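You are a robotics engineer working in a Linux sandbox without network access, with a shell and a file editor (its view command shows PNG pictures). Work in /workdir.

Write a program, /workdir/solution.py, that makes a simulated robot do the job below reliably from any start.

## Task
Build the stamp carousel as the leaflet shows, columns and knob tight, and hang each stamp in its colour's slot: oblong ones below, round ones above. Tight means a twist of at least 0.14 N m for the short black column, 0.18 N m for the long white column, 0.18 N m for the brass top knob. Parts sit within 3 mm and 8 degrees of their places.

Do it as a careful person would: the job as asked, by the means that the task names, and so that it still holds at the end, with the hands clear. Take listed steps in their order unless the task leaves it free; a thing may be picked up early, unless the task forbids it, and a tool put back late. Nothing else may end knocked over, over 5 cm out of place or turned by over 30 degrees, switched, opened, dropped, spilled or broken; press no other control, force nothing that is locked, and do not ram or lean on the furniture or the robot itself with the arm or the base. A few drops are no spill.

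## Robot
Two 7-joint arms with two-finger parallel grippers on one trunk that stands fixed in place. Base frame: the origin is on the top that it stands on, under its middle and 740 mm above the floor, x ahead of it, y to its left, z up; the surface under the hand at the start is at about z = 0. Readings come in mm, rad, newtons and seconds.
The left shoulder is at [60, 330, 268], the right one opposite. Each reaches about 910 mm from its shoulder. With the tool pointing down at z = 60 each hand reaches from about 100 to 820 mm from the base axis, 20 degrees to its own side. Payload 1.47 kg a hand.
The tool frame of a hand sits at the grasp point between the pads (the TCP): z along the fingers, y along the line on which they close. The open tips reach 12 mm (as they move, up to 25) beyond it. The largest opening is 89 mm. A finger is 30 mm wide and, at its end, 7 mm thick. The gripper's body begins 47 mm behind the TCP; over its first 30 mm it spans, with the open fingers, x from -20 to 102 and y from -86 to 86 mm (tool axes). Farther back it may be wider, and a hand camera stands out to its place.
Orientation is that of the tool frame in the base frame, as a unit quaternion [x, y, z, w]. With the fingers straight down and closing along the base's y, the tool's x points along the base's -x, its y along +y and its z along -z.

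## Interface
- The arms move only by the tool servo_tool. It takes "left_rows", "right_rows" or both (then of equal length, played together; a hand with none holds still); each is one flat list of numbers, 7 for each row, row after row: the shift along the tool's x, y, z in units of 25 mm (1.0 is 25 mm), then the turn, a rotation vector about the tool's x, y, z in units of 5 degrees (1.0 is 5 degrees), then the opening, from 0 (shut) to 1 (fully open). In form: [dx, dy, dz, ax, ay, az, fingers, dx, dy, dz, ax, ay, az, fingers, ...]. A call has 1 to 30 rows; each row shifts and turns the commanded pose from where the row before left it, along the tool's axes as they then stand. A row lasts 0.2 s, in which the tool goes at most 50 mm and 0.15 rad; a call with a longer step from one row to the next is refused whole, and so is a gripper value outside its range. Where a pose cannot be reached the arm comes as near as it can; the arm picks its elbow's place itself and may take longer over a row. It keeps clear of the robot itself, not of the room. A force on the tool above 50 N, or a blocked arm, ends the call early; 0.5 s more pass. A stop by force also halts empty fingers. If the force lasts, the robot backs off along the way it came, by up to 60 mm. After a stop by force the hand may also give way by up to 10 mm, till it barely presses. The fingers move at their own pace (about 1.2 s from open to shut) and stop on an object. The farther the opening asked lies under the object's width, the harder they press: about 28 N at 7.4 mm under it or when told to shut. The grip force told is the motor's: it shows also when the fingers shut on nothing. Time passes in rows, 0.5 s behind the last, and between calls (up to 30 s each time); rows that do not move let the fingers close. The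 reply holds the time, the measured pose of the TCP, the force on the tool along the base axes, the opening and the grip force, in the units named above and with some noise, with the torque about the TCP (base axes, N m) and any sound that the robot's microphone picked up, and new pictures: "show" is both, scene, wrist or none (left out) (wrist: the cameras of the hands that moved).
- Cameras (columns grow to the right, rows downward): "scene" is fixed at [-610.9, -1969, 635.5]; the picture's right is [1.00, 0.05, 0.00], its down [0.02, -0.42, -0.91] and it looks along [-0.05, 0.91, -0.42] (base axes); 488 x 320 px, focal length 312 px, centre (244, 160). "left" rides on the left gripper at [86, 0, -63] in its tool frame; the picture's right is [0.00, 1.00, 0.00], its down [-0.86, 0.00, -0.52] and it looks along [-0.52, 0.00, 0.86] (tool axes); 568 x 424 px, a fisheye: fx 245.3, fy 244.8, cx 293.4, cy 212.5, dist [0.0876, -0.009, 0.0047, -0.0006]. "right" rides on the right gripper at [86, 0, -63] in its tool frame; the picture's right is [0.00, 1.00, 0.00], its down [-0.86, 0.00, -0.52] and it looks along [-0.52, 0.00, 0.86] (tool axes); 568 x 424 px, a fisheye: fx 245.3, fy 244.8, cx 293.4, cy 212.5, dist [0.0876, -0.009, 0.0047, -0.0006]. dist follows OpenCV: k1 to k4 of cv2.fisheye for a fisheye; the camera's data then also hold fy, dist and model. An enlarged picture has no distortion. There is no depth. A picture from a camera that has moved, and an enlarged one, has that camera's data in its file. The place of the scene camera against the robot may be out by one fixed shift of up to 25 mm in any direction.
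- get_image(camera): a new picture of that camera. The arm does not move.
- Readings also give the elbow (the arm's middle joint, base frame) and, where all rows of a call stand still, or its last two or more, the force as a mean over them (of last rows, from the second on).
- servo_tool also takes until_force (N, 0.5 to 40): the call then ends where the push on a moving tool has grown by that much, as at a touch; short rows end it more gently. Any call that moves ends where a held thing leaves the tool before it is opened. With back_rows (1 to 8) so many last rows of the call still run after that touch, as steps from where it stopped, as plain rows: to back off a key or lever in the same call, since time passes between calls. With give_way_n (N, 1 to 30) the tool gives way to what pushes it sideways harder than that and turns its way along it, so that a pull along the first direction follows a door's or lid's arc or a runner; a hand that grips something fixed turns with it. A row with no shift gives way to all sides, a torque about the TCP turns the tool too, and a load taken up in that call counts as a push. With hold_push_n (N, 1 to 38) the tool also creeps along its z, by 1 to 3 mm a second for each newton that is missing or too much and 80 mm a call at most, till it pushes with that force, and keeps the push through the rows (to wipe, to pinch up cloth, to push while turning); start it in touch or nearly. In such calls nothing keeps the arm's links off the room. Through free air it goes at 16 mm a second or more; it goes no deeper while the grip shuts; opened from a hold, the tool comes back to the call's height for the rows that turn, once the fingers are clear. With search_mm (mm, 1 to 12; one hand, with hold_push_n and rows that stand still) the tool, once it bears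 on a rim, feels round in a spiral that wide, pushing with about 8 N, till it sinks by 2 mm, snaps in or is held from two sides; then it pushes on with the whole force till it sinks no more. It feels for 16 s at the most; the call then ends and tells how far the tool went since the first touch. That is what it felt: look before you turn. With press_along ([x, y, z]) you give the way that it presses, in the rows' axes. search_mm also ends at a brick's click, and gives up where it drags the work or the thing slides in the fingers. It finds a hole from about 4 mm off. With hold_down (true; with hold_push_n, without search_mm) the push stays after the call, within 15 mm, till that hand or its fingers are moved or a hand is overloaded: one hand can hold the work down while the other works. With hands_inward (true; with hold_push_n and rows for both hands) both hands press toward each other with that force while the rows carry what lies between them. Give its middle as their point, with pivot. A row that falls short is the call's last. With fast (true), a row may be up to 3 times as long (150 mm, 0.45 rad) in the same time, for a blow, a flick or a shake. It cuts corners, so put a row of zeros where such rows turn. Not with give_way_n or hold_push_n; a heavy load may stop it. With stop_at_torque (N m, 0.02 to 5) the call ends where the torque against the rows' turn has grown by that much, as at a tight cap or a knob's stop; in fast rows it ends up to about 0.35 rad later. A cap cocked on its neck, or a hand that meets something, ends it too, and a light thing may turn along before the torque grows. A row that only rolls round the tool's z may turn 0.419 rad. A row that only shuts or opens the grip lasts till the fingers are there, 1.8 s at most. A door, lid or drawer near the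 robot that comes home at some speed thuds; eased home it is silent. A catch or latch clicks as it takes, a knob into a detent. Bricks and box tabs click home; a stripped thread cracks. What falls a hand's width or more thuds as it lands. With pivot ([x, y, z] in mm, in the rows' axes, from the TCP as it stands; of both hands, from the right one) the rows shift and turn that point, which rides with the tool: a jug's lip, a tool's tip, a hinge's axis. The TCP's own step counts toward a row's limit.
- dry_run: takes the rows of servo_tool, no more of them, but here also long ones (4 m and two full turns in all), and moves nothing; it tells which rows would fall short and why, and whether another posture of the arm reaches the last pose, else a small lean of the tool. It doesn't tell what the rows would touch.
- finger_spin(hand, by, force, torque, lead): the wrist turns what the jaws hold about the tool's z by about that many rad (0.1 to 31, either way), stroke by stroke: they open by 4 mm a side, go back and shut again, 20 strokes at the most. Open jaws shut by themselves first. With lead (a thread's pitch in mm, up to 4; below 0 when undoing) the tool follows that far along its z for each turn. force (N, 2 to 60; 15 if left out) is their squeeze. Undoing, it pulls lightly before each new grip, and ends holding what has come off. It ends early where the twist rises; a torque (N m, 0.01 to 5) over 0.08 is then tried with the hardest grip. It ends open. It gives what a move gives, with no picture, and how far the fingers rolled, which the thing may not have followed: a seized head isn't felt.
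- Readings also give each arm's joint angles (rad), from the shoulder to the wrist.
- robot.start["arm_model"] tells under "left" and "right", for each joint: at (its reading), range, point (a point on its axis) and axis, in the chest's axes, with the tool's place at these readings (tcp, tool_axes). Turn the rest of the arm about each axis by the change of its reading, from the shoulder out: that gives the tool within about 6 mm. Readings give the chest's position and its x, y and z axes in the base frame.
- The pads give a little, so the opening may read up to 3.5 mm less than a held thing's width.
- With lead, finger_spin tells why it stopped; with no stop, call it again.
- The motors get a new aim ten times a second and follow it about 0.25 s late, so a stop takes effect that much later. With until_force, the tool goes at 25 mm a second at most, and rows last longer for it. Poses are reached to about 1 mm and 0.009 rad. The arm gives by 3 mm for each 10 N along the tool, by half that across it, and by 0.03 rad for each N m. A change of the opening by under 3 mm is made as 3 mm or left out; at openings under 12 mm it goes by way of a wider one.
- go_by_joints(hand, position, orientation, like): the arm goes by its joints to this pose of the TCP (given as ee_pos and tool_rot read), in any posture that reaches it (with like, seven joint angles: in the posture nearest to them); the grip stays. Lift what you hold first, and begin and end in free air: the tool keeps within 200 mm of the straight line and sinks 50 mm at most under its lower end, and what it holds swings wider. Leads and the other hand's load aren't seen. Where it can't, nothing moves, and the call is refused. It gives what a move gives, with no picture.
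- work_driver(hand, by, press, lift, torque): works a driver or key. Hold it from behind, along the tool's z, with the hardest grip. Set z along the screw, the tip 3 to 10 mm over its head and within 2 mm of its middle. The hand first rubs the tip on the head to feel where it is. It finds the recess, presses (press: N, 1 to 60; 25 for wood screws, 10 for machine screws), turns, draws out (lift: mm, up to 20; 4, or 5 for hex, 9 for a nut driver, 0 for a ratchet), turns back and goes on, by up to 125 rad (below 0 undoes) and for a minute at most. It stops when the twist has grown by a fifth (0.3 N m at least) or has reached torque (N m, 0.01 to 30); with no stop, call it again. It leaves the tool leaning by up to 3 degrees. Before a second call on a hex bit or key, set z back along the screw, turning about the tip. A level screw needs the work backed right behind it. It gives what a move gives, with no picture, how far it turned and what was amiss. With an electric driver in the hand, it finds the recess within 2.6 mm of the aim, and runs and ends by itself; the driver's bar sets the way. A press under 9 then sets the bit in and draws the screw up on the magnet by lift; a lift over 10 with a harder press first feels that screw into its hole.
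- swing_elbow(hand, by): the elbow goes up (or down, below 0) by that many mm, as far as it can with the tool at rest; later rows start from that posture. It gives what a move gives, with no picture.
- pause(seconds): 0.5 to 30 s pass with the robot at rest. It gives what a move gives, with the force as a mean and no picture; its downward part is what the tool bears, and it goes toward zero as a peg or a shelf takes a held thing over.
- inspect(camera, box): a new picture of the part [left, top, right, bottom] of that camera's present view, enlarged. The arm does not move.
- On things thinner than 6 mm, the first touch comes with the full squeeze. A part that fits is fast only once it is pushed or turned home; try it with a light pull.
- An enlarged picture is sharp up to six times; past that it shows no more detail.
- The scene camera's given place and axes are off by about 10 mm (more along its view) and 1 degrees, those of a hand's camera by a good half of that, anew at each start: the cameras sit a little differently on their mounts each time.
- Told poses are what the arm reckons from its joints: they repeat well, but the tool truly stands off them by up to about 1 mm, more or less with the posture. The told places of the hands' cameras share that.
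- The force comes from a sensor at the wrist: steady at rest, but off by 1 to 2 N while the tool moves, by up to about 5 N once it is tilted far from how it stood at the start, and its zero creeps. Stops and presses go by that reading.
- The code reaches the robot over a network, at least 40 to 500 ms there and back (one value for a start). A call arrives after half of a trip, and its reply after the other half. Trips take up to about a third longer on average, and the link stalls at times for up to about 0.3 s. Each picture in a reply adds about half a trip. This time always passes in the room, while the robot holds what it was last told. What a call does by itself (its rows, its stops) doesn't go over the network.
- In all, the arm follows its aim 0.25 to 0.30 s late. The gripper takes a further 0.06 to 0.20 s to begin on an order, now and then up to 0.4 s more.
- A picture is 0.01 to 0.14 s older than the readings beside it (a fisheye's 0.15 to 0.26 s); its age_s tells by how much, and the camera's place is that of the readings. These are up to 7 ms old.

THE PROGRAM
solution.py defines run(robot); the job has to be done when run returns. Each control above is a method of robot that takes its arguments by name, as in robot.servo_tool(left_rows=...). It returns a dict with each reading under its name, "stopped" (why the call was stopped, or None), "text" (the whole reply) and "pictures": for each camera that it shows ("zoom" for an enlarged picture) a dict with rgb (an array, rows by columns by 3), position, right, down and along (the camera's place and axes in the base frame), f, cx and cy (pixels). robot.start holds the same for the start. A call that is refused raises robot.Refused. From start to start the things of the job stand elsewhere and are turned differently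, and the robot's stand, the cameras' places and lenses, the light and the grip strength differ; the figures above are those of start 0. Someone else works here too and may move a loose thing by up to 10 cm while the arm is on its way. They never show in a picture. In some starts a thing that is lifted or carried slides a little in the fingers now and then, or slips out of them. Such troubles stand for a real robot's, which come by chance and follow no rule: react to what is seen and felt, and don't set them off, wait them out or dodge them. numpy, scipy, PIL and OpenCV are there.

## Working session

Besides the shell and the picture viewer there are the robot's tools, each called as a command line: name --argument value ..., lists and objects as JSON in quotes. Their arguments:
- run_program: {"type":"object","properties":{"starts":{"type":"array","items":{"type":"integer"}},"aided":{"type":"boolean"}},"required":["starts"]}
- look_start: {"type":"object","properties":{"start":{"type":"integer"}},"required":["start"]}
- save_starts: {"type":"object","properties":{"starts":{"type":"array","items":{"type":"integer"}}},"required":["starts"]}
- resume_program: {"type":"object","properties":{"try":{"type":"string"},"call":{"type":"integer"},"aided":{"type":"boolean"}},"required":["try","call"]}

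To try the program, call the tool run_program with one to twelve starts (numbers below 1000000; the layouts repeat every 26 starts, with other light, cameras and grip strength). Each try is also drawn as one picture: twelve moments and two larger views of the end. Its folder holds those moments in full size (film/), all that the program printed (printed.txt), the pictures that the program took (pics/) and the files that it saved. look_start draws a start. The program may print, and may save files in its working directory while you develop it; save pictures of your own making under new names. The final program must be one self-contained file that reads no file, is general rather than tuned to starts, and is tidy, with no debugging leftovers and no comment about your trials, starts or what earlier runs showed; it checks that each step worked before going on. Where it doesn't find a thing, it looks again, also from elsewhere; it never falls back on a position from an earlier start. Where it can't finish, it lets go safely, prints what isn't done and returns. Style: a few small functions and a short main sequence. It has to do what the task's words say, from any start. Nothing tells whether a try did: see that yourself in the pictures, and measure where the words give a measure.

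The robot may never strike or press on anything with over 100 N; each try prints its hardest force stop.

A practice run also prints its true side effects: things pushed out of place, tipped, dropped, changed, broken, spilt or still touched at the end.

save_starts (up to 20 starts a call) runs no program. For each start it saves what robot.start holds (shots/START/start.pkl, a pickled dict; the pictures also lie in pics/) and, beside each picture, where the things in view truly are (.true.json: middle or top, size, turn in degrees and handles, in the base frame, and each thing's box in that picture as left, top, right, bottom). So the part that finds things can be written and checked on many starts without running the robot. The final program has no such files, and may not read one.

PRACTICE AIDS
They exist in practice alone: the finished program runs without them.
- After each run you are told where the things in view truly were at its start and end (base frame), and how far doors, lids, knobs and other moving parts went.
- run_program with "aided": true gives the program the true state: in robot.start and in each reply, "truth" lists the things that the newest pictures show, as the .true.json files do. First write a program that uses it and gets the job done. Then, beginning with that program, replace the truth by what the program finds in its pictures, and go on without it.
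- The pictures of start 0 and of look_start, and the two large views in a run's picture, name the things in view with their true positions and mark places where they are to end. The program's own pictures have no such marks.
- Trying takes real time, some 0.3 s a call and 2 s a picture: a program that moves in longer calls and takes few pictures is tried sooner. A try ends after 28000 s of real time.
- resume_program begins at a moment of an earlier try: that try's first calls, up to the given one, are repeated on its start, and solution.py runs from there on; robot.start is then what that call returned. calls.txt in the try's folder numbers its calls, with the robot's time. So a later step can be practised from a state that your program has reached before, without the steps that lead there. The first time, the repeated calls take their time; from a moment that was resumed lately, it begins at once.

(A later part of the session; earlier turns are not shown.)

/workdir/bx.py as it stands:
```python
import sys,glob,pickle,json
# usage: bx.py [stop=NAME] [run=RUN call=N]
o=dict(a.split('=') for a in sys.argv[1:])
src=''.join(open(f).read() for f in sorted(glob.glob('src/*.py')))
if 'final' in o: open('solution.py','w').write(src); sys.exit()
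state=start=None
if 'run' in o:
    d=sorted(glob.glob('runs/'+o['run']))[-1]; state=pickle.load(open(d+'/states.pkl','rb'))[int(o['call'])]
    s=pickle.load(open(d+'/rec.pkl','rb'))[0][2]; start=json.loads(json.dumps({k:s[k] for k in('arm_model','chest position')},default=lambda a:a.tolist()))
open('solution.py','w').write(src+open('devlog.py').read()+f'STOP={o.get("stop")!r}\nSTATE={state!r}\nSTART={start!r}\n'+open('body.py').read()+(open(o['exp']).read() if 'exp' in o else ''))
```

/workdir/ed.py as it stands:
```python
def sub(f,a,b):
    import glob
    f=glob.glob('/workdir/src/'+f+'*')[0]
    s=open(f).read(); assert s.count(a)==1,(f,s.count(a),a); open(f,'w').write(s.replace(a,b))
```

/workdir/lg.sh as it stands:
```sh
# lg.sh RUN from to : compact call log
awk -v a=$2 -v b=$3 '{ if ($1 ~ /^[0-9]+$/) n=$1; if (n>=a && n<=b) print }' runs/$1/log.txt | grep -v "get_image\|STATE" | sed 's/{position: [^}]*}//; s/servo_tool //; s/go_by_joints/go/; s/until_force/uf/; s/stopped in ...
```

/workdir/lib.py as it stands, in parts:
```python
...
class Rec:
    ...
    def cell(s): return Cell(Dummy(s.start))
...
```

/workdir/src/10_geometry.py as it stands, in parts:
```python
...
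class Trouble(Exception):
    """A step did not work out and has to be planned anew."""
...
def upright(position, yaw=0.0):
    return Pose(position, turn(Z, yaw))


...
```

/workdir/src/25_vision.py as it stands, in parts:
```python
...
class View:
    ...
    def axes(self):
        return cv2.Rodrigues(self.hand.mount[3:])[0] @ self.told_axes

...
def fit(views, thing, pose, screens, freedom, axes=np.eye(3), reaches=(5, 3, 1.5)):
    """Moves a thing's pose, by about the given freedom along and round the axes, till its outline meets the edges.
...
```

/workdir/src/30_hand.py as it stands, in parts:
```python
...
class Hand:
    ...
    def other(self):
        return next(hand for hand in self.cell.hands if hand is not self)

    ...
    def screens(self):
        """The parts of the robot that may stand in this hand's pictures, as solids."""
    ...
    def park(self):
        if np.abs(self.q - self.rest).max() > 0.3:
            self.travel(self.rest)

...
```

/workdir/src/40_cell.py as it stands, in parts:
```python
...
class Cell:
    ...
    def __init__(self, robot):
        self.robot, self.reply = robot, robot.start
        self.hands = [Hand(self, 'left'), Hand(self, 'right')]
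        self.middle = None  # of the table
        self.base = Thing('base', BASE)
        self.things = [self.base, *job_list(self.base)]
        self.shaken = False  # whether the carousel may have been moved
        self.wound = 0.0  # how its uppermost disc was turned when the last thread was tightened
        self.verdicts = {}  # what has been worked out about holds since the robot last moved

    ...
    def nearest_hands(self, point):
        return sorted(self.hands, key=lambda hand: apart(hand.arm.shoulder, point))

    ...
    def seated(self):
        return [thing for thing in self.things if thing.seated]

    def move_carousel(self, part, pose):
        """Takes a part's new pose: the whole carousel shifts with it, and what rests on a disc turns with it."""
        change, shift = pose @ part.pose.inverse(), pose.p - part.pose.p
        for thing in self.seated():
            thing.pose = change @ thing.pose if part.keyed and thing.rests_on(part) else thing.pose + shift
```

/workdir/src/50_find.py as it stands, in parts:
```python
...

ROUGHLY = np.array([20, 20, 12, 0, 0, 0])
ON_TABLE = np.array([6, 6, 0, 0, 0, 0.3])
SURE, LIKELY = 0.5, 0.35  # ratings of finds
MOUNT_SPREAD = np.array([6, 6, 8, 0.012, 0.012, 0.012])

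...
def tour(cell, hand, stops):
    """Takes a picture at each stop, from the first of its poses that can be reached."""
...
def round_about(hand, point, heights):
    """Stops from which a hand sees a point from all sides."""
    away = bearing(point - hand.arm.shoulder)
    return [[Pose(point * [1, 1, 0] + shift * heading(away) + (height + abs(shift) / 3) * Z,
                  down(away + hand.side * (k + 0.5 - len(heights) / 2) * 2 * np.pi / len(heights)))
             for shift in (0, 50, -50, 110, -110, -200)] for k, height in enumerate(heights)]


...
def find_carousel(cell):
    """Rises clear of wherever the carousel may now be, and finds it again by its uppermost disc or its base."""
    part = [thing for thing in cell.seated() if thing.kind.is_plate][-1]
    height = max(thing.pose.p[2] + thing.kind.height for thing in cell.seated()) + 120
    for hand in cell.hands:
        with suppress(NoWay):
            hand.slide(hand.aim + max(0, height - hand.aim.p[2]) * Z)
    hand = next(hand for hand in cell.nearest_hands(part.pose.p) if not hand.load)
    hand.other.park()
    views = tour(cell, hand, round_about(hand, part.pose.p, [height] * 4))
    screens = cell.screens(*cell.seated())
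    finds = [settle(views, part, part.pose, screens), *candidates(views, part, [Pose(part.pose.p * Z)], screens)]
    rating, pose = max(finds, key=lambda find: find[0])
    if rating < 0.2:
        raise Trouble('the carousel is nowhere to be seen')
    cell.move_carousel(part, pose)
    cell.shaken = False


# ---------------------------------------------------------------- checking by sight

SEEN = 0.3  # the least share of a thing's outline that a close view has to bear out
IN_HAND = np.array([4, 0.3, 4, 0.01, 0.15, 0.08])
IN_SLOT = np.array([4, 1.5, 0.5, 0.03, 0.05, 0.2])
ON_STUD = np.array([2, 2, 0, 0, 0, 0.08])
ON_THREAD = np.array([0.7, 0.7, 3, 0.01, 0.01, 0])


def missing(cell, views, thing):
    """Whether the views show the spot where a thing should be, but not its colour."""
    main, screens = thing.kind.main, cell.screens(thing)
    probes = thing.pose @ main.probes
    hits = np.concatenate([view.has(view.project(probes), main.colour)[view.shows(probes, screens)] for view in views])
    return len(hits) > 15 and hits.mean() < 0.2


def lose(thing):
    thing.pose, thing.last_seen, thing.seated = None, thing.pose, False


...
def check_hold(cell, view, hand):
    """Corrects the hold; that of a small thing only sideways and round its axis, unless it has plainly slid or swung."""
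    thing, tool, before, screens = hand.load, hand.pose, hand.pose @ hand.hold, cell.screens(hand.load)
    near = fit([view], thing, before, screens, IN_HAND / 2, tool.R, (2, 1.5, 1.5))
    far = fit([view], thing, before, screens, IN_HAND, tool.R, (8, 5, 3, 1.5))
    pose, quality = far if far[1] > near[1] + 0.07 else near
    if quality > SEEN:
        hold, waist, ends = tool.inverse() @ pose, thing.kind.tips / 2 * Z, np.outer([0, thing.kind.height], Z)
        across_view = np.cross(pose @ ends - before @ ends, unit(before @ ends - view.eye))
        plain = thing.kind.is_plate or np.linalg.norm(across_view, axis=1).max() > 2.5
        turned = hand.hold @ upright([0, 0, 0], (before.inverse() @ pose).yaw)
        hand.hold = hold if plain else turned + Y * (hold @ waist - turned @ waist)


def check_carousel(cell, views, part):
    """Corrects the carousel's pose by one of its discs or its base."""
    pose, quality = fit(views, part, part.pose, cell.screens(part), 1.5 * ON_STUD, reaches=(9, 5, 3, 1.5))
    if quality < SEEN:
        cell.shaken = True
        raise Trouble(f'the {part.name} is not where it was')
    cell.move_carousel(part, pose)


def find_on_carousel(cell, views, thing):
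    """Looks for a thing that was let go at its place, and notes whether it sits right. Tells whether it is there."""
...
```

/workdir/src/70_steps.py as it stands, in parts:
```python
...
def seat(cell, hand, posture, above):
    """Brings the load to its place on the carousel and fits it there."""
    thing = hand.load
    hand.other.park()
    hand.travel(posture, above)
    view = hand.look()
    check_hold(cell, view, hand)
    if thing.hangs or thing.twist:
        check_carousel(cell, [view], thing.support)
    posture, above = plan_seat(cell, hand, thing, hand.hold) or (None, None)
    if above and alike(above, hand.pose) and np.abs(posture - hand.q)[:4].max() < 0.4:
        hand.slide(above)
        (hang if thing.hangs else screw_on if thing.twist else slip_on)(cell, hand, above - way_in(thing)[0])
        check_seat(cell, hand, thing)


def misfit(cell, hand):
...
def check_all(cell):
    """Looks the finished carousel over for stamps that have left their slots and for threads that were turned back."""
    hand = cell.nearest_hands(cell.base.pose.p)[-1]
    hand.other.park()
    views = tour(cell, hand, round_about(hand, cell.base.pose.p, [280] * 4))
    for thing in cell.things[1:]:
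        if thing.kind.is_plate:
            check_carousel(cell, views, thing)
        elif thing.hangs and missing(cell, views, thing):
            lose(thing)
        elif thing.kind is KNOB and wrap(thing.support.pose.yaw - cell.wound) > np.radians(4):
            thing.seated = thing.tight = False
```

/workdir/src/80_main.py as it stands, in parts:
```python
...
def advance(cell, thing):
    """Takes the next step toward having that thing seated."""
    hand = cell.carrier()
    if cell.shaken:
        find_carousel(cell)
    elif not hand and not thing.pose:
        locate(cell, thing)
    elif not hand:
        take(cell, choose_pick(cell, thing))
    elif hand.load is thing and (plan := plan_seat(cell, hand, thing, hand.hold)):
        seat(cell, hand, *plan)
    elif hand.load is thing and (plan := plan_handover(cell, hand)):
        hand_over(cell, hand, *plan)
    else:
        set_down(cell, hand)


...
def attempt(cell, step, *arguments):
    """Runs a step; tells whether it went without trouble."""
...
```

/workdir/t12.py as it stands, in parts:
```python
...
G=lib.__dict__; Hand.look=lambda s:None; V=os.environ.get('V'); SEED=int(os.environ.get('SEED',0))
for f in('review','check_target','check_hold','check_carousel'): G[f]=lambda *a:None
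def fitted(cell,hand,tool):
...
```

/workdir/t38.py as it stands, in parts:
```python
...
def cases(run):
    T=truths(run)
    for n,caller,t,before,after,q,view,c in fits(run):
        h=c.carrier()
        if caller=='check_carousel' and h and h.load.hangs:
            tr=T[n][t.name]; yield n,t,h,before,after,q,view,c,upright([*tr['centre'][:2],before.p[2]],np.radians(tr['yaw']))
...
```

```bash
cd /workdir && cat > t40.py <<'E'
from t38 import *
for run in sys.argv[1:]:
  for n,t,h,before,after,q,view,c,true in cases(run):
    v=view(); true=true+([1.3,-1.1,0] if '35' in run else 0); o=[]
    for d,a in [((0,0,0),0),((4,0,0),0),((0,4,0),0),((0,0,0),.07),((0,0,0),-.12),((7,-7,0),0),((25,10,0),0)]:
        c.move_carousel(t,upright(true.p+d,true.yaw+a)); sc=c.screens(t)
        near,far=(fit([v],t,t.pose,sc,ON_STUD,reaches=r)[1] for r in[(1.5,),(9,5,3,1.5)])
        o.append('%.2f/%.2f'%(near,far))
    print(n,*o)
E
python3 t40.py 033_start34 033_start35
```

```text
195 0.58/0.70 0.32/0.67 0.31/0.68 0.53/0.70 0.47/0.64 0.14/0.67 0.12/0.16
220 0.60/0.65 0.34/0.66 0.39/0.61 0.52/0.65 0.22/0.62 0.20/0.64 0.08/0.12
246 0.58/0.66 0.36/0.68 0.35/0.63 0.50/0.68 0.50/0.66 0.21/0.62 0.12/0.19
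271 0.61/0.61 0.36/0.63 0.33/0.59 0.56/0.60 0.26/0.59 0.20/0.27 0.20/0.20
296 0.63/0.63 0.34/0.66 0.41/0.68 0.62/0.66 0.61/0.61 0.23/0.31 0.22/0.17
322 0.58/0.63 0.47/0.62 0.32/0.63 0.58/0.62 0.56/0.64 0.19/0.37 0.15/0.17
351 0.62/0.67 0.31/0.65 0.32/0.66 0.44/0.65 0.28/0.66 0.16/0.63 0.15/0.19
376 0.56/0.60 0.37/0.59 0.34/0.60 0.39/0.63 0.24/0.61 0.24/0.61 0.15/0.15
401 0.51/0.67 0.36/0.65 0.40/0.65 0.48/0.66 0.47/0.66 0.22/0.28 0.24/0.16
478 0.74/0.62 0.26/0.58 0.33/0.61 0.47/0.54 0.41/0.59 0.18/0.22 0.16/0.24
502 0.55/0.61 0.32/0.59 0.31/0.60 0.48/0.61 0.45/0.60 0.25/0.47 0.11/0.13
528 0.54/0.64 0.38/0.64 0.34/0.62 0.56/0.62 0.53/0.61 0.24/0.30 0.10/0.19
553 0.60/0.53 0.36/0.60 0.25/0.62 0.56/0.53 0.40/0.54 0.20/0.40 0.21/0.25
579 0.63/0.64 0.26/0.63 0.27/0.66 0.55/0.64 0.35/0.61 0.17/0.60 0.17/0.24
609 0.49/0.61 0.14/0.58 0.30/0.60 0.40/0.61 0.43/0.61 0.21/0.59 0.23/0.39
637 0.54/0.62 0.22/0.61 0.32/0.65 0.51/0.62 0.29/0.64 0.21/0.30 0.16/0.17
641 0.50/0.67 0.22/0.58 0.28/0.64 0.48/0.66 0.29/0.61 0.17/0.33 0.17/0.19
209 0.61/0.67 0.42/0.65 0.36/0.67 0.59/0.65 0.52/0.69 0.31/0.67 0.21/0.24
234 0.70/0.67 0.47/0.66 0.41/0.70 0.47/0.69 0.36/0.65 0.23/0.67 0.18/0.20
257 0.61/0.70 0.48/0.71 0.43/0.69 0.56/0.70 0.55/0.66 0.22/0.71 0.19/0.21
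281 0.66/0.66 0.44/0.65 0.38/0.65 0.55/0.69 0.56/0.61 0.21/0.35 0.23/0.24
306 0.63/0.60 0.27/0.61 0.35/0.63 0.53/0.59 0.52/0.59 0.17/0.29 0.08/0.13
337 0.55/0.62 0.29/0.62 0.35/0.59 0.54/0.62 0.53/0.62 0.18/0.53 0.09/0.11
361 0.59/0.67 0.28/0.68 0.44/0.67 0.29/0.70 0.55/0.64 0.26/0.29 0.21/0.24
387 0.54/0.53 0.37/0.57 0.26/0.57 0.48/0.60 0.50/0.55 0.25/0.36 0.18/0.19
413 0.60/0.70 0.37/0.67 0.47/0.68 0.59/0.68 0.54/0.68 0.34/0.38 0.17/0.27
436 0.55/0.75 0.39/0.73 0.30/0.73 0.50/0.73 0.51/0.72 0.27/0.38 0.28/0.28
511 0.59/0.69 0.34/0.69 0.37/0.69 0.58/0.67 0.59/0.72 0.30/0.33 0.27/0.23
535 0.55/0.60 0.36/0.58 0.39/0.61 0.51/0.61 0.51/0.60 0.29/0.38 0.18/0.20
559 0.64/0.66 0.45/0.63 0.39/0.62 0.56/0.66 0.61/0.65 0.23/0.35 0.28/0.25
585 0.61/0.62 0.29/0.63 0.32/0.61 0.45/0.63 0.38/0.61 0.29/0.33 0.24/0.25
614 0.43/0.52 0.29/0.37 0.27/0.42 0.39/0.52 0.35/0.38 0.15/0.22 0.13/0.15
639 0.55/0.59 0.31/0.62 0.35/0.61 0.49/0.58 0.52/0.61 0.25/0.61 0.32/0.28
662 0.56/0.59 0.34/0.59 0.38/0.53 0.47/0.59 0.49/0.62 0.26/0.58 0.29/0.30
688 0.63/0.65 0.22/0.66 0.37/0.63 0.54/0.66 0.49/0.64 0.20/0.21 0.22/0.21
```

```bash
cd /workdir && python3 - <<'E'
from ed import sub
sub('50','''def check_carousel(cell, views, part):
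    """Corrects the carousel's pose by one of its discs or its base."""
    pose, quality = fit(views, part, part.pose, cell.screens(part), 1.5 * ON_STUD, reaches=(9, 5, 3, 1.5))
    if quality < SEEN:
        cell.shaken = True
        raise Trouble(f'the {part.name} is not where it was')
    cell.move_carousel(part, pose)
''','''def check_carousel(cell, view, part):
    """Has the carousel measured anew if it does not seem to be where it was; the hand hides too much of it here."""
    quality = fit([view], part, part.pose, cell.screens(part), ON_STUD, reaches=(1.5,))[1]
    cell.shaken = cell.doubted = quality < LIKELY and not cell.doubted
    if cell.shaken:
        raise Trouble(f'the {part.name} does not seem to be where it was')
''')
sub('50','''    """Rises clear of wherever the carousel may now be, and finds it again by its uppermost disc or its base."""
    part = [thing for thing in cell.seated() if thing.kind.is_plate][-1]
    height''','''    """Rises clear of wherever the carousel may now be and measures its base or its discs; returns the views."""
    plates = [thing for thing in cell.seated() if thing.kind.is_plate]
    part, cell.shaken = plates[-1], True
    height''')
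sub('50','''    cell.move_carousel(part, pose)
    cell.shaken = False
''','''    cell.move_carousel(part, pose)
    for disc in plates[1:]:
        pose, quality = fit(views, disc, disc.pose, cell.screens(disc), ON_STUD, reaches=(9, 5, 3, 1.5))
        if quality > SEEN:
            cell.move_carousel(disc, pose)
    cell.shaken = False
    return views
''')
sub('50','''SEEN = 0.3  # the least share of a thing's outline that a close view has to bear out
IN_HAND = np.array([4, 0.3, 4, 0.01, 0.15, 0.08])
IN_SLOT = np.array([4, 1.5, 0.5, 0.03, 0.05, 0.2])
ON_STUD = np.array([2, 2, 0, 0, 0, 0.08])
ON_THREAD = np.array([0.7, 0.7, 3, 0.01, 0.01, 0])


def missing''','''def missing''')
sub('50','''ROUGHLY = np.array([20, 20, 12, 0, 0, 0])
ON_TABLE = np.array([6, 6, 0, 0, 0, 0.3])
SURE, LIKELY = 0.5, 0.35  # ratings of finds
MOUNT_SPREAD''','''SURE, LIKELY, SEEN = 0.5, 0.35, 0.3  # shares of a thing's outline that the pictures bear out
# How far a pose may be out, in mm along and rad round three axes.
ROUGHLY = np.array([20, 20, 12, 0, 0, 0])
ON_TABLE = np.array([6, 6, 0, 0, 0, 0.3])
IN_HAND = np.array([4, 0.3, 4, 0.01, 0.15, 0.08])
IN_SLOT = np.array([4, 1.5, 0.5, 0.03, 0.05, 0.2])
ON_STUD = np.array([2, 2, 0, 0, 0, 0.08])
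ON_THREAD = np.array([0.7, 0.7, 3, 0.01, 0.01, 0])
MOUNT_SPREAD''')
sub('50',"near[1] + 0.07 else near","near[1] + 0.03 else near")
sub('40',"""        self.shaken = False  # whether the carousel may have been moved
""","""        self.shaken = False  # whether the carousel may have been moved
        self.doubted = False  # whether the last glance at it suggested so
""")
sub('70',"check_carousel(cell, [view], thing.support)\n    posture","check_carousel(cell, view, thing.support)\n    posture")
sub('70','''    if thing.hangs or thing.twist:
        check_carousel(cell, [view], thing.support)
    if not find_on_carousel(cell, [view], thing):
        lose(thing)
    if not thing.seated:
        raise Trouble(f'the {thing.name} does not sit right')
    if thing.twist:
        cell.wound = thing.support.pose.yaw
''','''    if not find_on_carousel(cell, [view], thing) or not thing.seated:
        lose(thing)
        cell.shaken = True
        raise Trouble(f'the {thing.name} does not seem to sit right')
    if thing.twist:
        find_carousel(cell)
        cell.wound = thing.support.pose.yaw
''')
sub('70','''    hand = cell.nearest_hands(cell.base.pose.p)[-1]
    hand.other.park()
    views = tour(cell, hand, round_about(hand, cell.base.pose.p, [280] * 4))
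    for thing in cell.things[1:]:
        if thing.kind.is_plate:
            check_carousel(cell, views, thing)
        elif thing.hangs''','''    views = find_carousel(cell)
    for thing in cell.things:
        if thing.hangs''')
sub('80','''        if cell.shaken:
            attempt(cell, find_carousel)
''','')
E
sed -i "s/for f in('review','check_target','check_hold','check_carousel')/for f in('review','check_target','check_hold','check_carousel','find_carousel')/" t12.py; python3 bx.py && python3 -c "import solution"
```

```text
(no output)
```

run_program --starts '[31,37,47,36,39,26]' --aided true

```text
start 31: the program ran to its end; ended at 2030 s after 854 calls; force stops 0; side effects: none; picture: runs/034_start31/film.png
truly, at the start (base frame, mm): large slotted disc middle [1.0, 523.0, 8.0], turned 69.0 degrees; red oblong stamp middle [150.0, -271.0, 33.0], turned -6.0 degrees; orange oblong stamp middle [222.0, -110.0, 33.0], turned 150.0 degrees; yellow oblong stamp middle [230.0, -226.0, 33.0], turned -119.0 degrees; teal oblong stamp middle [305.0, 91.0, 33.0], turned -69.0 degrees; black oblong stamp middle [277.0, -56.0, 33.0], turned -176.0 degrees; small slotted disc middle [330.0, 519.0, 8.0], turned -44.0 degrees; white round stamp middle [358.0, -163.0, 33.0], turned -59.0 degrees; green round stamp middle [286.0, -331.0, 33.0], turned 168.0 degrees; yellow round stamp middle [217.0, -8.0, 33.0], turned -126.0 degrees; blue round stamp middle [168.0, -45.0, 33.0], turned -95.0 degrees; short black column middle [234.0, 288.0, 13.0], turned -26.0 degrees; long white column middle [317.0, 188.0, 13.0], turned 159.0 degrees; brass top knob middle [186.0, 378.0, 15.0], turned 90.0 degrees; carousel leaflet middle [482.0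, 142.0, 133.0], turned -90.0 degrees; carousel foot middle [168.0, 162.0, 17.0], turned -90.0 degrees
truly, at the end (base frame, mm): large slotted disc middle [182.0, 140.0, 94.0], turned -95.0 degrees; red oblong stamp middle [175.0, 66.0, 79.0], turned -6.0 degrees; orange oblong stamp middle [230.0, 83.0, 79.0], turned 40.0 degrees; yellow oblong stamp middle [256.0, 133.0, 79.0], turned 85.0 degrees; green oblong stamp middle [238.0, 188.0, 79.0], turned 130.0 degrees; teal oblong stamp middle [188.0, 213.0, 79.0], turned 174.0 degrees; blue oblong stamp middle [134.0, 196.0, 79.0], turned -141.0 degrees; purple oblong stamp middle [219.0, -118.0, 33.0], turned 19.0 degrees; black oblong stamp middle [277.0, -56.0, 33.0], turned -176.0 degrees; red round stamp middle [292.0, -138.0, 33.0], turned 5.0 degrees; white round stamp middle [358.0, -163.0, 33.0], turned -59.0 degrees; green round stamp middle [286.0, -331.0, 33.0], turned 168.0 degrees; yellow round stamp middle [217.0, -8.0, 33.0], turned -126.0 degrees; blue round stamp middle [168.0, -45.0, 33.0], turned -95.0 degrees; black round stamp middle [105.0, -96.0, 33.0], turned 45.0 degrees; short black column middle [182.0, 139.0, 67.0], turned 139.0 degrees
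truly, parts that move: first tall cupboard door turns from 0 (shut) to 90 (open) degrees: 0 at the start, 0 to 0 on the way, 0 at the end
[520] Trying again: the purple oblong stamp does not go into its place.
[556] Trying again: the purple oblong stamp does not go into its place.
[592] Trying again: the purple oblong stamp does not go into its place.
[628] Trying again: the purple oblong stamp does not go into its place.
[664] Trying again: the purple oblong stamp does not go into its place.
[700] Trying again: the purple oblong stamp does not go into its place.
[736] Trying again: the purple oblong stamp does not go into its place.
[772] Trying again: the purple oblong stamp does not go into its place.
[808] Trying again: the purple oblong stamp does not go into its place.
[844] Trying again: the purple oblong stamp does not go into its place.
[854] Not done: purple oblong stamp, black oblong stamp, small disc, brass knob, red round stamp, white round stamp, green round stamp, yellow round stamp, blue round stamp, black round stamp

start 37: the program ran to its end; ended at 1093 s after 443 calls; force stops 0; side effects: none; picture: runs/034_start37/film.png
truly, at the start (base frame, mm): large slotted disc middle [265.0, 384.0, 8.0], turned -172.0 degrees; red oblong stamp middle [367.0, 25.0, 33.0], turned 117.0 degrees; orange oblong stamp middle [394.0, 192.0, 33.0], turned -97.0 degrees; yellow oblong stamp middle [388.0, 101.0, 33.0], turned -164.0 degrees; green oblong stamp middle [413.0, -116.0, 33.0], turned -71.0 degrees; teal oblong stamp middle [270.0, -111.0, 33.0], turned -140.0 degrees; blue oblong stamp middle [143.0, 140.0, 33.0], turned -102.0 degrees; purple oblong stamp middle [63.0, 236.0, 33.0], turned -176.0 degrees; black oblong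 stamp middle [98.0, 58.0, 33.0], turned 173.0 degrees; small slotted disc middle [318.0, 635.0, 8.0], turned 51.0 degrees; red round stamp middle [195.0, -153.0, 33.0], turned -90.0 degrees; white round stamp middle [196.0, -356.0, 33.0], turned -30.0 degrees; green round stamp middle [299.0, -31.0, 33.0], turned -56.0 degrees; yellow round stamp middle [201.0, -264.0, 33.0], turned -141.0 degrees; blue round stamp middle [438.0, 42.0, 33.0], turned 67.0 degrees; black round stamp middle [359.0, -263.0, 33.0], turned 80.0 degrees
truly, at the end (base frame, mm): large slotted disc middle [269.0, 162.0, 94.0], turned -90.0 degrees; red oblong stamp middle [270.0, 87.0, 79.0], turned 0.0 degrees; orange oblong stamp middle [321.0, 109.0, 79.0], turned 44.0 degrees; yellow oblong stamp middle [343.0, 162.0, 79.0], turned 90.0 degrees; green oblong stamp middle [322.0, 215.0, 79.0], turned 134.0 degrees; teal oblong stamp middle [269.0, 237.0, 79.0], turned -180.0 degrees; blue oblong stamp middle [215.0, 213.0, 79.0], turned -134.0 degrees; purple oblong stamp middle [63.0, 236.0, 33.0], turned -176.0 degrees; black oblong stamp middle [98.0, 58.0, 33.0], turned 173.0 degrees; small slotted disc middle [318.0, 635.0, 8.0], turned 51.0 degrees; red round stamp middle [195.0, -153.0, 33.0], turned -90.0 degrees; white round stamp middle [196.0, -356.0, 33.0], turned -30.0 degrees; green round stamp middle [299.0, -31.0, 33.0], turned -56.0 degrees; yellow round stamp middle [201.0, -264.0, 33.0], turned -141.0 degrees; blue round stamp middle [438.0, 42.0, 33.0], turned 67.0 degrees; black round stamp middle [359.0, -263.0, 33.0], turned 80.0 degrees
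[408] Trying again: the blue oblong stamp does not seem to sit right.
[437] Trying again: no hand gets at the purple oblong stamp.
[438] Trying again: no hand gets at the purple oblong stamp.
[439] Trying again: no hand gets at the purple oblong stamp.
[440] Trying again: no hand gets at the purple oblong stamp.
[441] Trying again: no hand gets at the purple oblong stamp.
[442] Trying again: no hand gets at the purple oblong stamp.
[442] Trying again: no hand gets at the purple oblong stamp.
[442] Trying again: no hand gets at the purple oblong stamp.
[442] Trying again: no hand gets at the purple oblong stamp.
[442] Trying again: no hand gets at the purple oblong stamp.
[443] Not done: purple oblong stamp, black oblong stamp, small disc, brass knob, red round stamp, white round stamp, green round stamp, yellow round stamp, blue round stamp, black round stamp

start 47: the program ran to its end; ended at 1348 s after 665 calls; force stops 0; side effects: none; picture: runs/034_start47/film.png
truly, at the start (base frame, mm): large slotted disc middle [253.0, 398.0, 8.0], turned -80.0 degrees; red oblong stamp middle [170.0, -176.0, 33.0], turned -68.0 degrees; orange oblong stamp middle [86.0, -160.0, 33.0], turned 31.0 degrees; yellow oblong stamp middle [324.0, -4.0, 33.0], turned 47.0 degrees; green oblong stamp middle [5.0, -229.0, 33.0], turned 46.0 degrees; teal oblong stamp middle [130.0, 66.0, 33.0], turned 141.0 degrees; blue oblong stamp middle [396.0, 187.0, 33.0], turned 125.0 degrees; purple oblong stamp middle [258.0, -243.0, 33.0], turned 24.0 degrees; black oblong stamp middle [519.0, -134.0, 33.0], turned -48.0 degrees; small slotted disc middle [541.0, 619.0, 8.0], turned 27.0 degrees; red round stamp middle [450.0, -23.0, 33.0], turned 70.0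 degrees; white round stamp middle [394.0, 37.0, 33.0], turned -103.0 degrees; green round stamp middle [402.0, -180.0, 33.0], turned 148.0 degrees; yellow round stamp middle [377.0, -88.0, 33.0], turned -124.0 degrees; blue round stamp middle [243.0, 5.0, 33.0], turned -21.0 degrees; black round stamp middle [70.0, 49.0, 33.0], turned 92.0 degrees
truly, at the end (base frame, mm): large slotted disc middle [268.0, 161.0, 94.0], turned -95.0 degrees; red oblong stamp middle [262.0, 87.0, 79.0], turned -6.0 degrees; orange oblong stamp middle [317.0, 104.0, 79.0], turned 40.0 degrees; yellow oblong stamp middle [342.0, 154.0, 79.0], turned 85.0 degrees; green oblong stamp middle [324.0, 209.0, 79.0], turned 131.0 degrees; teal oblong stamp middle [274.0, 235.0, 79.0], turned 176.0 degrees; blue oblong stamp middle [218.0, 221.0, 79.0], turned -146.0 degrees; purple oblong stamp middle [258.0, -243.0, 33.0], turned 24.0 degrees; black oblong stamp middle [519.0, -134.0, 33.0], turned -48.0 degrees; small slotted disc middle [541.0, 619.0, 8.0], turned 27.0 degrees; red round stamp middle [450.0, -23.0, 33.0], turned 70.0 degrees; white round stamp middle [394.0, 37.0, 33.0], turned -103.0 degrees; green round stamp middle [402.0, -180.0, 33.0], turned 148.0 degrees; yellow round stamp middle [377.0, -88.0, 33.0], turned -124.0 degrees; blue round stamp middle [243.0, 5.0, 33.0], turned -21.0 degrees; black round stamp middle [70.0, 49.0, 33.0], turned 92.0 degrees
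[251] Trying again: the orange oblong stamp does not seem to sit right.
[375] Trying again: the teal oblong stamp does not seem to sit right.
[428] Trying again: the blue oblong stamp does not go into its place.
[460] Trying again: the blue oblong stamp does not go into its place.
[491] Trying again: the blue oblong stamp does not go into its place.
[523] Trying again: the blue oblong stamp does not go into its place.
[555] Trying again: the blue oblong stamp does not go into its place.
[587] Trying again: the blue oblong stamp does not go into its place.
[616] Trying again: the blue oblong stamp does not seem to sit right.
[649] Trying again: the fingers touched something on their way to the blue oblong stamp.
[656] Trying again: the fingers touched something on their way to the blue oblong stamp.
[663] Trying again: the fingers touched something on their way to the blue oblong stamp.
[665] Not done: blue oblong stamp, purple oblong stamp, black oblong stamp, small disc, brass knob, red round stamp, white round stamp, green round stamp, yellow round stamp, blue round stamp, black round stamp

start 36: the program ran to its end; ended at 1069 s after 549 calls; force stops 0; side effects: none; picture: runs/034_start36/film.png
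truly, at the start (base frame, mm): large slotted disc middle [228.0, 511.0, 8.0], turned -36.0 degrees; red oblong stamp middle [454.0, -18.0, 33.0], turned 173.0 degrees; orange oblong stamp middle [432.0, 57.0, 33.0], turned -33.0 degrees; yellow oblong stamp middle [248.0, -94.0, 33.0], turned 2.0 degrees; green oblong stamp middle [189.0, 109.0, 33.0], turned -17.0 degrees; teal oblong stamp middle [332.0, 235.0, 33.0], turned -4.0 degrees; blue oblong stamp middle [380.0, -288.0, 33.0], turned 145.0 degrees; purple oblong stamp middle [414.0, -154.0, 33.0], turned -163.0 degrees; black oblong stamp middle [310.0, -90.0, 33.0], turned 118.0 degrees; small slotted disc middle [579.0, 541.0, 8.0], turned -1.0 degrees; red round stamp middle [442.0, -216.0, 33.0], turned 55.0 degrees; white round stamp middle [483.0, -343.0, 33.0], turned 157.0 degrees; green round stamp middle [374.0, -212.0, 33.0], turned -128.0 degrees; yellow round stamp middle [331.0, -365.0, 33.0], turned -133.0 degrees; blue round stamp middle [399.0, -87.0, 33.0], turned 118.0 degrees; black round stamp middle [459.0, -88.0, 33.0], turned -165.0 degrees
truly, at the end (base frame, mm): large slotted disc middle [318.0, 112.0, 94.0], turned -90.0 degrees; red oblong stamp middle [318.0, 37.0, 79.0], turned 0.0 degrees; orange oblong stamp middle [370.0, 60.0, 79.0], turned 44.0 degrees; yellow oblong stamp middle [392.0, 112.0, 79.0], turned 89.0 degrees; green oblong stamp middle [370.0, 165.0, 79.0], turned 135.0 degrees; teal oblong stamp middle [318.0, 186.0, 79.0], turned 179.0 degrees; blue oblong stamp middle [265.0, 165.0, 79.0], turned -135.0 degrees; purple oblong stamp middle [244.0, 112.0, 79.0], turned -90.0 degrees; black oblong stamp middle [265.0, 60.0, 79.0], turned -47.0 degrees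; small slotted disc middle [317.0, 112.0, 184.0], turned -76.0 degrees; red round stamp middle [442.0, -216.0, 33.0], turned 55.0 degrees; white round stamp middle [483.0, -343.0, 33.0], turned 157.0 degrees; green round stamp middle [374.0, -212.0, 33.0], turned -128.0 degrees; yellow round stamp middle [331.0, -365.0, 33.0], turned -133.0 degrees; blue round stamp middle [399.0, -87.0, 33.0], turned 118.0 degrees; black round stamp middle [459.0, -88.0, 33.0], turned -165.0 degrees
truly, parts that move: first tall cupboard door turns from 0 (shut) to 90 (open) degrees: 0 at the start, 0 to 0 on the way, 0 at the end
[216] Trying again: the long white column slipped out of the fingers.
[504] Trying again: the small disc does not seem to sit right.
[519] Trying again: the carousel is nowhere to be seen.
[534] Trying again: the carousel is nowhere to be seen.
[549] Trying again: the carousel is nowhere to be seen.

start 39: the program ran to its end; ended at 1692 s after 838 calls; force stops 0; side effects: none; picture: runs/034_start39/film.png
truly, at the start (base frame, mm): large slotted disc middle [230.0, 209.0, 8.0], turned 176.0 degrees; red oblong stamp middle [167.0, -450.0, 33.0], turned 122.0 degrees; orange oblong stamp middle [453.0, 2.0, 33.0], turned 131.0 degrees; yellow oblong stamp middle [421.0, -240.0, 33.0], turned 116.0 degrees; green oblong stamp middle [232.0, -610.0, 33.0], turned -147.0 degrees; teal oblong stamp middle [272.0, -398.0, 33.0], turned -103.0 degrees; blue oblong stamp middle [454.0, -386.0, 33.0], turned 35.0 degrees; purple oblong stamp middle [224.0, -205.0, 33.0], turned -109.0 degrees; black oblong stamp middle [556.0, -439.0, 33.0], turned 81.0 degrees; small slotted disc middle [585.0, 270.0, 8.0], turned -15.0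 degrees; red round stamp middle [488.0, -187.0, 33.0], turned 170.0 degrees; white round stamp middle [328.0, -366.0, 33.0], turned -43.0 degrees; green round stamp middle [100.0, -487.0, 33.0], turned -136.0 degrees; yellow round stamp middle [454.0, -298.0, 33.0], turned -90.0 degrees; blue round stamp middle [245.0, -480.0, 33.0], turned -159.0 degrees; black round stamp middle [248.0, -279.0, 33.0], turned 112.0 degrees
truly, at the end (base frame, mm): large slotted disc middle [317.0, -91.0, 94.0], turned -89.0 degrees; red oblong stamp middle [317.0, -165.0, 79.0], turned 1.0 degrees; orange oblong stamp middle [369.0, -144.0, 79.0], turned 45.0 degrees; yellow oblong stamp middle [391.0, -90.0, 79.0], turned 91.0 degrees; teal oblong stamp middle [317.0, -17.0, 79.0], turned 178.0 degrees; blue oblong stamp middle [263.0, -39.0, 79.0], turned -133.0 degrees; purple oblong stamp middle [242.0, -92.0, 79.0], turned -89.0 degrees; black oblong stamp middle [264.0, -144.0, 79.0], turned -46.0 degrees; small slotted disc middle [316.0, -91.0, 184.0], turned -92.0 degrees; red round stamp middle [314.0, -140.0, 169.0], turned 9.0 degrees; white round stamp middle [358.0, -117.0, 169.0], turned -61.0 degrees; green round stamp middle [359.0, -68.0, 169.0], turned -37.0 degrees; yellow round stamp middle [317.0, -41.0, 169.0], turned -2.0 degrees; blue round stamp middle [275.0, -64.0, 169.0], turned 28.0 degrees; black round stamp middle [273.0, -114.0, 169.0], turned 18.0 degrees; long white column middle [316.0, -91.0, 151.0], turned 117.0 degrees
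[346] Trying again: the teal oblong stamp does not go into its place.
[379] Trying again: the teal oblong stamp does not go into its place.
[412] Trying again: the teal oblong stamp does not go into its place.
[445] Trying again: the teal oblong stamp does not go into its place.
[529] Trying again: the purple oblong stamp does not seem to sit right.
[758] Trying again: the blue round stamp is not where it was.
[838] The carousel is built and all stamps hang in their slots.

start 26: the program ran to its end; ended at 1385 s after 549 calls; force stops 0; side effects: none; picture: runs/034_start26/film.png
truly, at the start (base frame, mm): large slotted disc middle [194.0, 517.0, 8.0], turned -128.0 degrees; red oblong stamp middle [79.0, 60.0, 33.0], turned -107.0 degrees; orange oblong stamp middle [349.0, -295.0, 33.0], turned -59.0 degrees; yellow oblong stamp middle [367.0, -161.0, 33.0], turned 12.0 degrees; green oblong stamp middle [427.0, 137.0, 33.0], turned 111.0 degrees; teal oblong stamp middle [129.0, -18.0, 33.0], turned 89.0 degrees; blue oblong stamp middle [422.0, -30.0, 33.0], turned 171.0 degrees; purple oblong stamp middle [484.0, 156.0, 33.0], turned 71.0 degrees; black oblong stamp middle [360.0, -6.0, 33.0], turned 145.0 degrees; small slotted disc middle [515.0, 570.0, 8.0], turned -177.0 degrees; red round stamp middle [418.0, 49.0, 33.0], turned 71.0 degrees; white round stamp middle [451.0, -136.0, 33.0], turned 93.0 degrees; green round stamp middle [254.0, -218.0, 33.0], turned 131.0 degrees; blue round stamp middle [139.0, 100.0, 33.0], turned 73.0 degrees; short black column middle [479.0, 285.0, 13.0], turned 100.0 degrees; long white column middle [398.0, 315.0, 13.0], turned -74.0 degrees
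truly, at the end (base frame, mm): large slotted disc middle [318.0, 161.0, 94.0], turned -92.0 degrees; red oblong stamp middle [316.0, 86.0, 79.0], turned -1.0 degrees; orange oblong stamp middle [369.0, 106.0, 79.0], turned 42.0 degrees; yellow oblong stamp middle [392.0, 159.0, 79.0], turned 88.0 degrees; green oblong stamp middle [372.0, 212.0, 79.0], turned 133.0 degrees; teal oblong stamp middle [320.0, 235.0, 79.0], turned 179.0 degrees; blue oblong stamp middle [267.0, 215.0, 79.0], turned -137.0 degrees; purple oblong stamp middle [244.0, 162.0, 79.0], turned -92.0 degrees; black oblong stamp middle [264.0, 110.0, 79.0], turned -47.0 degrees; small slotted disc middle [319.0, 162.0, 184.0], turned -88.0 degrees; red round stamp middle [321.0, 112.0, 169.0], turned 17.0 degrees; white round stamp middle [362.0, 137.0, 169.0], turned 65.0 degrees; green round stamp middle [362.0, 187.0, 169.0], turned -135.0 degrees; yellow round stamp middle [97.0, -235.0, 33.0], turned -36.0 degrees; blue round stamp middle [139.0, 100.0, 33.0], turned 73.0 degrees; black round stamp middle [238.0, -161.0, 33.0], turned -39.0 degrees
truly, parts that move: first tall cupboard door turns from 0 (shut) to 90 (open) degrees: 0 at the start, 0 to 0 on the way, 0 at the end
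[545] Trying again: no hand gets at the yellow round stamp.
[546] Trying again: no hand gets at the yellow round stamp.
[547] Trying again: no hand gets at the yellow round stamp.
[548] Trying again: no hand gets at the yellow round stamp.
[548] Trying again: no hand gets at the yellow round stamp.
[548] Trying again: no hand gets at the yellow round stamp.
[548] Trying again: no hand gets at the yellow round stamp.
[548] Trying again: no hand gets at the yellow round stamp.
[548] Trying again: no hand gets at the yellow round stamp.
[548] Trying again: no hand gets at the yellow round stamp.
[549] Not done: yellow round stamp, blue round stamp, black round stamp
```

```bash
cd /workdir; sh lg.sh 034_start31 497 560 | cut -c1-200; grep -n "make_room" runs/034_start31/log.txt | head -3
```

```text
497 1284.4 go L  p[305.9,8.2,107.3] F[0.0,1.1,0.3] w33.6 dq0.08 j[0.92,-0.07,0.08,2.54,-0.42,0.61,1.49]
# fit check_target purple oblong stamp q0.87 d[-0.2 -1.6  0. ] w[ 0. -0.  0.] at[318.5   8.6   0. ]
500 1287.8 L {n:1,d:[-0.4,1.6,-0.1],o:34} p[306.0,6.8,108.0] F[0.1,0.9,0.2] w33.6
501 1290.3 L {uf:3,n:2,d:[-0.0,0.0,37.1],o:34} p[316.0,8.0,72.2] F[0.3,0.9,0.4] w33.6
# fit check_target purple oblong stamp q0.83 d[-0.3  0.1  0. ] w[ 0.  -0.   0.4] at[318.1   8.7   0. ]
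504 1294.2 L {n:1,o:0} p[315.6,8.1,72.0] F[-0.1,1.0,0.4] w22.1
505 1296.0 L {n:4,d:[21.9,-0.0,-82.1],o:0} p[315.1,8.0,156.9] F[0.1,0.8,0.0] w22.1
# == seat purple oblong stamp left
506 1299.3 go L  p[106.0,249.6,401.4] F[0.3,0.9,-0.2] w22.1 dq0.02 j[1.03,-1.2,0.0,2.3,0.0,2.04,-0.39]
507 1302.4 go L  p[76.5,146.5,163.6] F[-0.2,1.2,-0.3] w22.1 dq0.01 j[1.19,-0.99,0.0,2.96,0.24,1.3,-2.12]
# fit check_hold purple oblong stamp q0.72 d[ 2.2 -0.2 -1.7] w[ 0.2 -1.7  0.8] at[ 74.  146.1  93.7]
# fit check_hold purple oblong stamp q0.76 d[ 3.1 -0.3 -2.5] w[ 0.3 -2.1  0.9] at[ 73.7 145.8  94.7]
# fit check_carousel large disc q0.57 d[-0.7  0.   0. ] w[0. 0. 0.] at[181.7 137.2  86. ]
510 1306.0 L {n:1,d:[0.0,0.6,0.0],o:0,w:[0.0,0.0,-1.0]} p[77.2,147.5,163.3] F[0.2,1.0,-0.1] w22.1
511 1308.2 L {uf:3,n:2,d:[-8.0,-0.0,30.0],o:0} p[76.7,147.9,131.9] F[-0.4,0.8,-0.1] w22.1
512 1312.0 L {uf:4,n:13,d:[-29.5,-0.2,-7.8],o:0} p[105.4,145.5,131.5] F[-3.1,0.7,0.2] w22.1 TOUCH13
513 1314.1 L {n:4,d:[28.1,-0.5,6.8],o:0,w:[0.0,1.0,-0.0]} p[76.8,146.9,132.9] F[-0.2,1.1,-0.3] w22.1
514 1315.3 L {uf:3,n:1,d:[0.0,-2.5,0.0],o:0} p[77.0,144.2,132.5] F[0.0,1.2,-0.1] w22.1
515 1318.9 L {uf:4,n:13,d:[-29.5,-0.2,-7.8],o:0} p[103.1,143.1,132.0] F[-0.3,2.1,-0.2] w22.1 TOUCH13
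516 1320.9 L {n:4,d:[25.9,-0.3,7.0],o:0,w:[-0.0,-1.0,0.0]} p[76.3,144.1,131.8] F[-0.4,1.4,-0.5] w22.1
517 1322.2 L {uf:3,n:1,d:[-0.0,5.0,-0.0],o:0} p[76.0,148.8,131.9] F[0.3,0.9,0.0] w22.1
518 1325.9 L {uf:4,n:13,d:[-29.5,-0.2,-7.8],o:0} p[104.4,146.1,132.3] F[-1.3,1.3,0.0] w22.1 TOUCH13
519 1327.7 L {n:4,d:[26.9,1.5,7.4],o:0} p[76.3,151.1,131.6] F[0.0,1.1,-0.2] w22.1
520 1329.1 L {n:2,d:[8.0,-2.5,-30.0],o:0} p[77.1,148.6,163.0] F[0.4,1.0,0.0] w22.1
# !! Trying again:the purple oblong stamp does not go into its place.
# == back_off 
521 1330.5 L {n:2,d:[0.0,-0.0,-40.0],o:0} p[86.9,147.6,201.2] F[0.2,1.1,0.1] w22.1
# == find_carousel 
522 1332.3 L {n:4,d:[30.4,0.0,-114.4],o:0} p[87.1,148.3,320.0] F[0.2,1.3,0.0] w22.1
523 1333.6 R {n:1,o:36} p[309.7,-277.4,355.9] F[0.4,0.6,-0.9] w36.4
524 1336.0 go L  p[273.6,289.8,337.3] F[0.1,1.0,-0.2] w22.1 dq0.02 j[0.11,-0.86,-0.04,2.4,0.09,1.65,-1.01]
525 1338.4 go L  p[198.6,545.3,356.4] F[0.1,1.0,0.0] w22.1 dq0.03 j[-0.97,-0.75,-0.02,2.3,-0.01,1.59,0.02]
526 1342.9 go R  p[243.6,-29.1,215.0] F[-0.4,0.6,-0.4] w36.4 dq0.06 j[0.95,0.22,0.23,1.85,-0.22,1.8,-1.72]
527 1344.8 go R  p[181.1,138.8,320.4] F[0.3,1.0,-0.7] w36.4 dq0.13 j[1.19,0.01,0.13,1.76,-0.0,1.36,-2.35]
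530 1350.5 go R  p[279.2,142.4,520.1] F[1.1,0.4,-0.4] w36.4 dq0.05 j[1.13,-0.14,-0.04,1.55,0.13,1.24,-0.76]
531 1352.8 go R  p[194.3,186.4,336.5] F[0.3,0.6,-0.3] w36.4 dq0.11 j[1.22,0.2,0.11,1.48,-0.02,1.46,-0.77]
534 1358.9 go R  p[181.2,139.4,319.3] F[0.0,0.7,-0.7] w36.4 dq0.08 j[1.24,0.02,0.08,1.76,-0.0,1.36,0.79]
537 1364.0 go R  p[181.1,139.3,320.0] F[0.3,0.5,-0.7] w36.4 dq0.11 j[1.21,0.02,0.11,1.76,-0.0,1.36,2.36]
# fit settle large disc q0.66 d[ 0.1 -0.   0. ] w[0.  0.  0.2] at[182.5 137.2  86. ]
# fit find_carousel large disc q0.74 d[0. 0. 0.] w[0. 0. 0.] at[182.5 137.2  86. ]
# == seat purple oblong stamp left
540 1370.7 go R  p[325.6,-74.4,519.8] F[0.3,0.6,-0.8] w36.4 dq0.06 j[0.77,-0.17,0.01,1.35,-0.02,1.95,1.2]
541 1373.2 go R  p[308.8,-277.7,355.9] F[0.4,0.2,-0.6] w36.4 dq0.01 j[0.19,-0.76,0.01,2.3,0.0,1.59,0.0]
542 1375.8 go L  p[170.7,288.2,303.5] F[0.0,1.2,-0.1] w22.1 dq0.03 j[0.09,-1.27,0.0,2.63,0.13,1.85,-1.06]
543 1378.3 go L  p[76.7,147.1,162.9] F[0.3,1.3,-0.1] w22.1 dq0.00 j[1.2,-1.0,-0.0,2.96,0.24,1.3,-2.11]
# fit check_hold purple oblong stamp q0.79 d[ 2.1 -0.1 -2. ] w[ 0.2 -0.1 -0.2] at[ 72.9 146.6  93.6]
# fit check_hold purple oblong stamp q0.76 d[ 3.1 -0.3 -2.9] w[ 0.1 -0.7 -0.5] at[ 72.6 146.6  94.7]
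# fit check_carousel large disc q0.55 d[-0.3  0.1  0. ] w[ 0.  0. -0.] at[182.2 137.2  86. ]
546 1381.8 L {n:1,d:[-0.0,0.1,-0.0],o:0} p[77.0,147.1,163.0] F[0.0,1.2,-0.4] w22.1
547 1384.0 L {uf:3,n:2,d:[-8.0,-0.0,30.0],o:0} p[76.9,147.6,132.3] F[0.0,1.3,0.1] w22.1
548 1387.8 L {uf:4,n:13,d:[-29.5,-0.0,-7.8],o:0} p[104.5,144.3,131.6] F[-1.4,2.2,1.0] w22.1 TOUCH13
549 1389.6 L {n:4,d:[27.2,0.5,6.7],o:0} p[76.8,147.2,132.7] F[0.0,1.2,0.1] w22.1
550 1390.8 L {uf:3,n:1,d:[0.0,-2.5,0.0],o:0} p[76.5,145.0,132.7] F[0.0,1.4,0.1] w22.1
551 1394.5 L {uf:4,n:13,d:[-29.5,-0.0,-7.8],o:0} p[104.1,143.4,131.9] F[-1.3,1.6,-0.3] w22.1 TOUCH13
552 1396.3 L {n:4,d:[26.8,-1.1,7.0],o:0} p[76.2,144.3,132.4] F[0.1,1.6,-0.3] w22.1
553 1397.5 L {uf:3,n:1,d:[-0.0,5.0,-0.0],o:0} p[76.5,148.4,132.3] F[0.1,1.3,-0.1] w22.1
554 1401.3 L {uf:4,n:13,d:[-29.5,-0.0,-7.8],o:0} p[104.6,145.9,131.5] F[-2.4,1.4,0.3] w22.1 TOUCH13
555 1403.2 L {n:4,d:[27.2,1.4,6.7],o:0} p[76.7,150.7,132.3] F[0.2,1.1,-0.1] w22.1
556 1404.5 L {n:2,d:[8.0,-2.5,-30.0],o:0} p[76.3,147.7,163.4] F[0.1,0.9,-0.2] w22.1
# !! Trying again:the purple oblong stamp does not go into its place.
# == back_off 
557 1406.0 L {n:2,d:[-0.0,-0.0,-40.0],o:0} p[86.7,146.9,201.9] F[-0.1,1.4,-0.2] w22.1
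# == find_carousel 
558 1407.8 L {n:4,d:[30.4,0.0,-114.4],o:0} p[87.3,146.5,320.7] F[0.2,1.2,-0.2] w22.1
559 1409.0 R {n:1,o:36} p[309.1,-277.4,356.3] F[0.5,0.3,-0.6] w36.4
560 1411.5 go L  p[274.9,289.5,337.5] F[0.3,0.8,-0.3] w22.1 dq0.02 j[0.12,-0.85,-0.04,2.4,0.09,1.65,-1.01]
```

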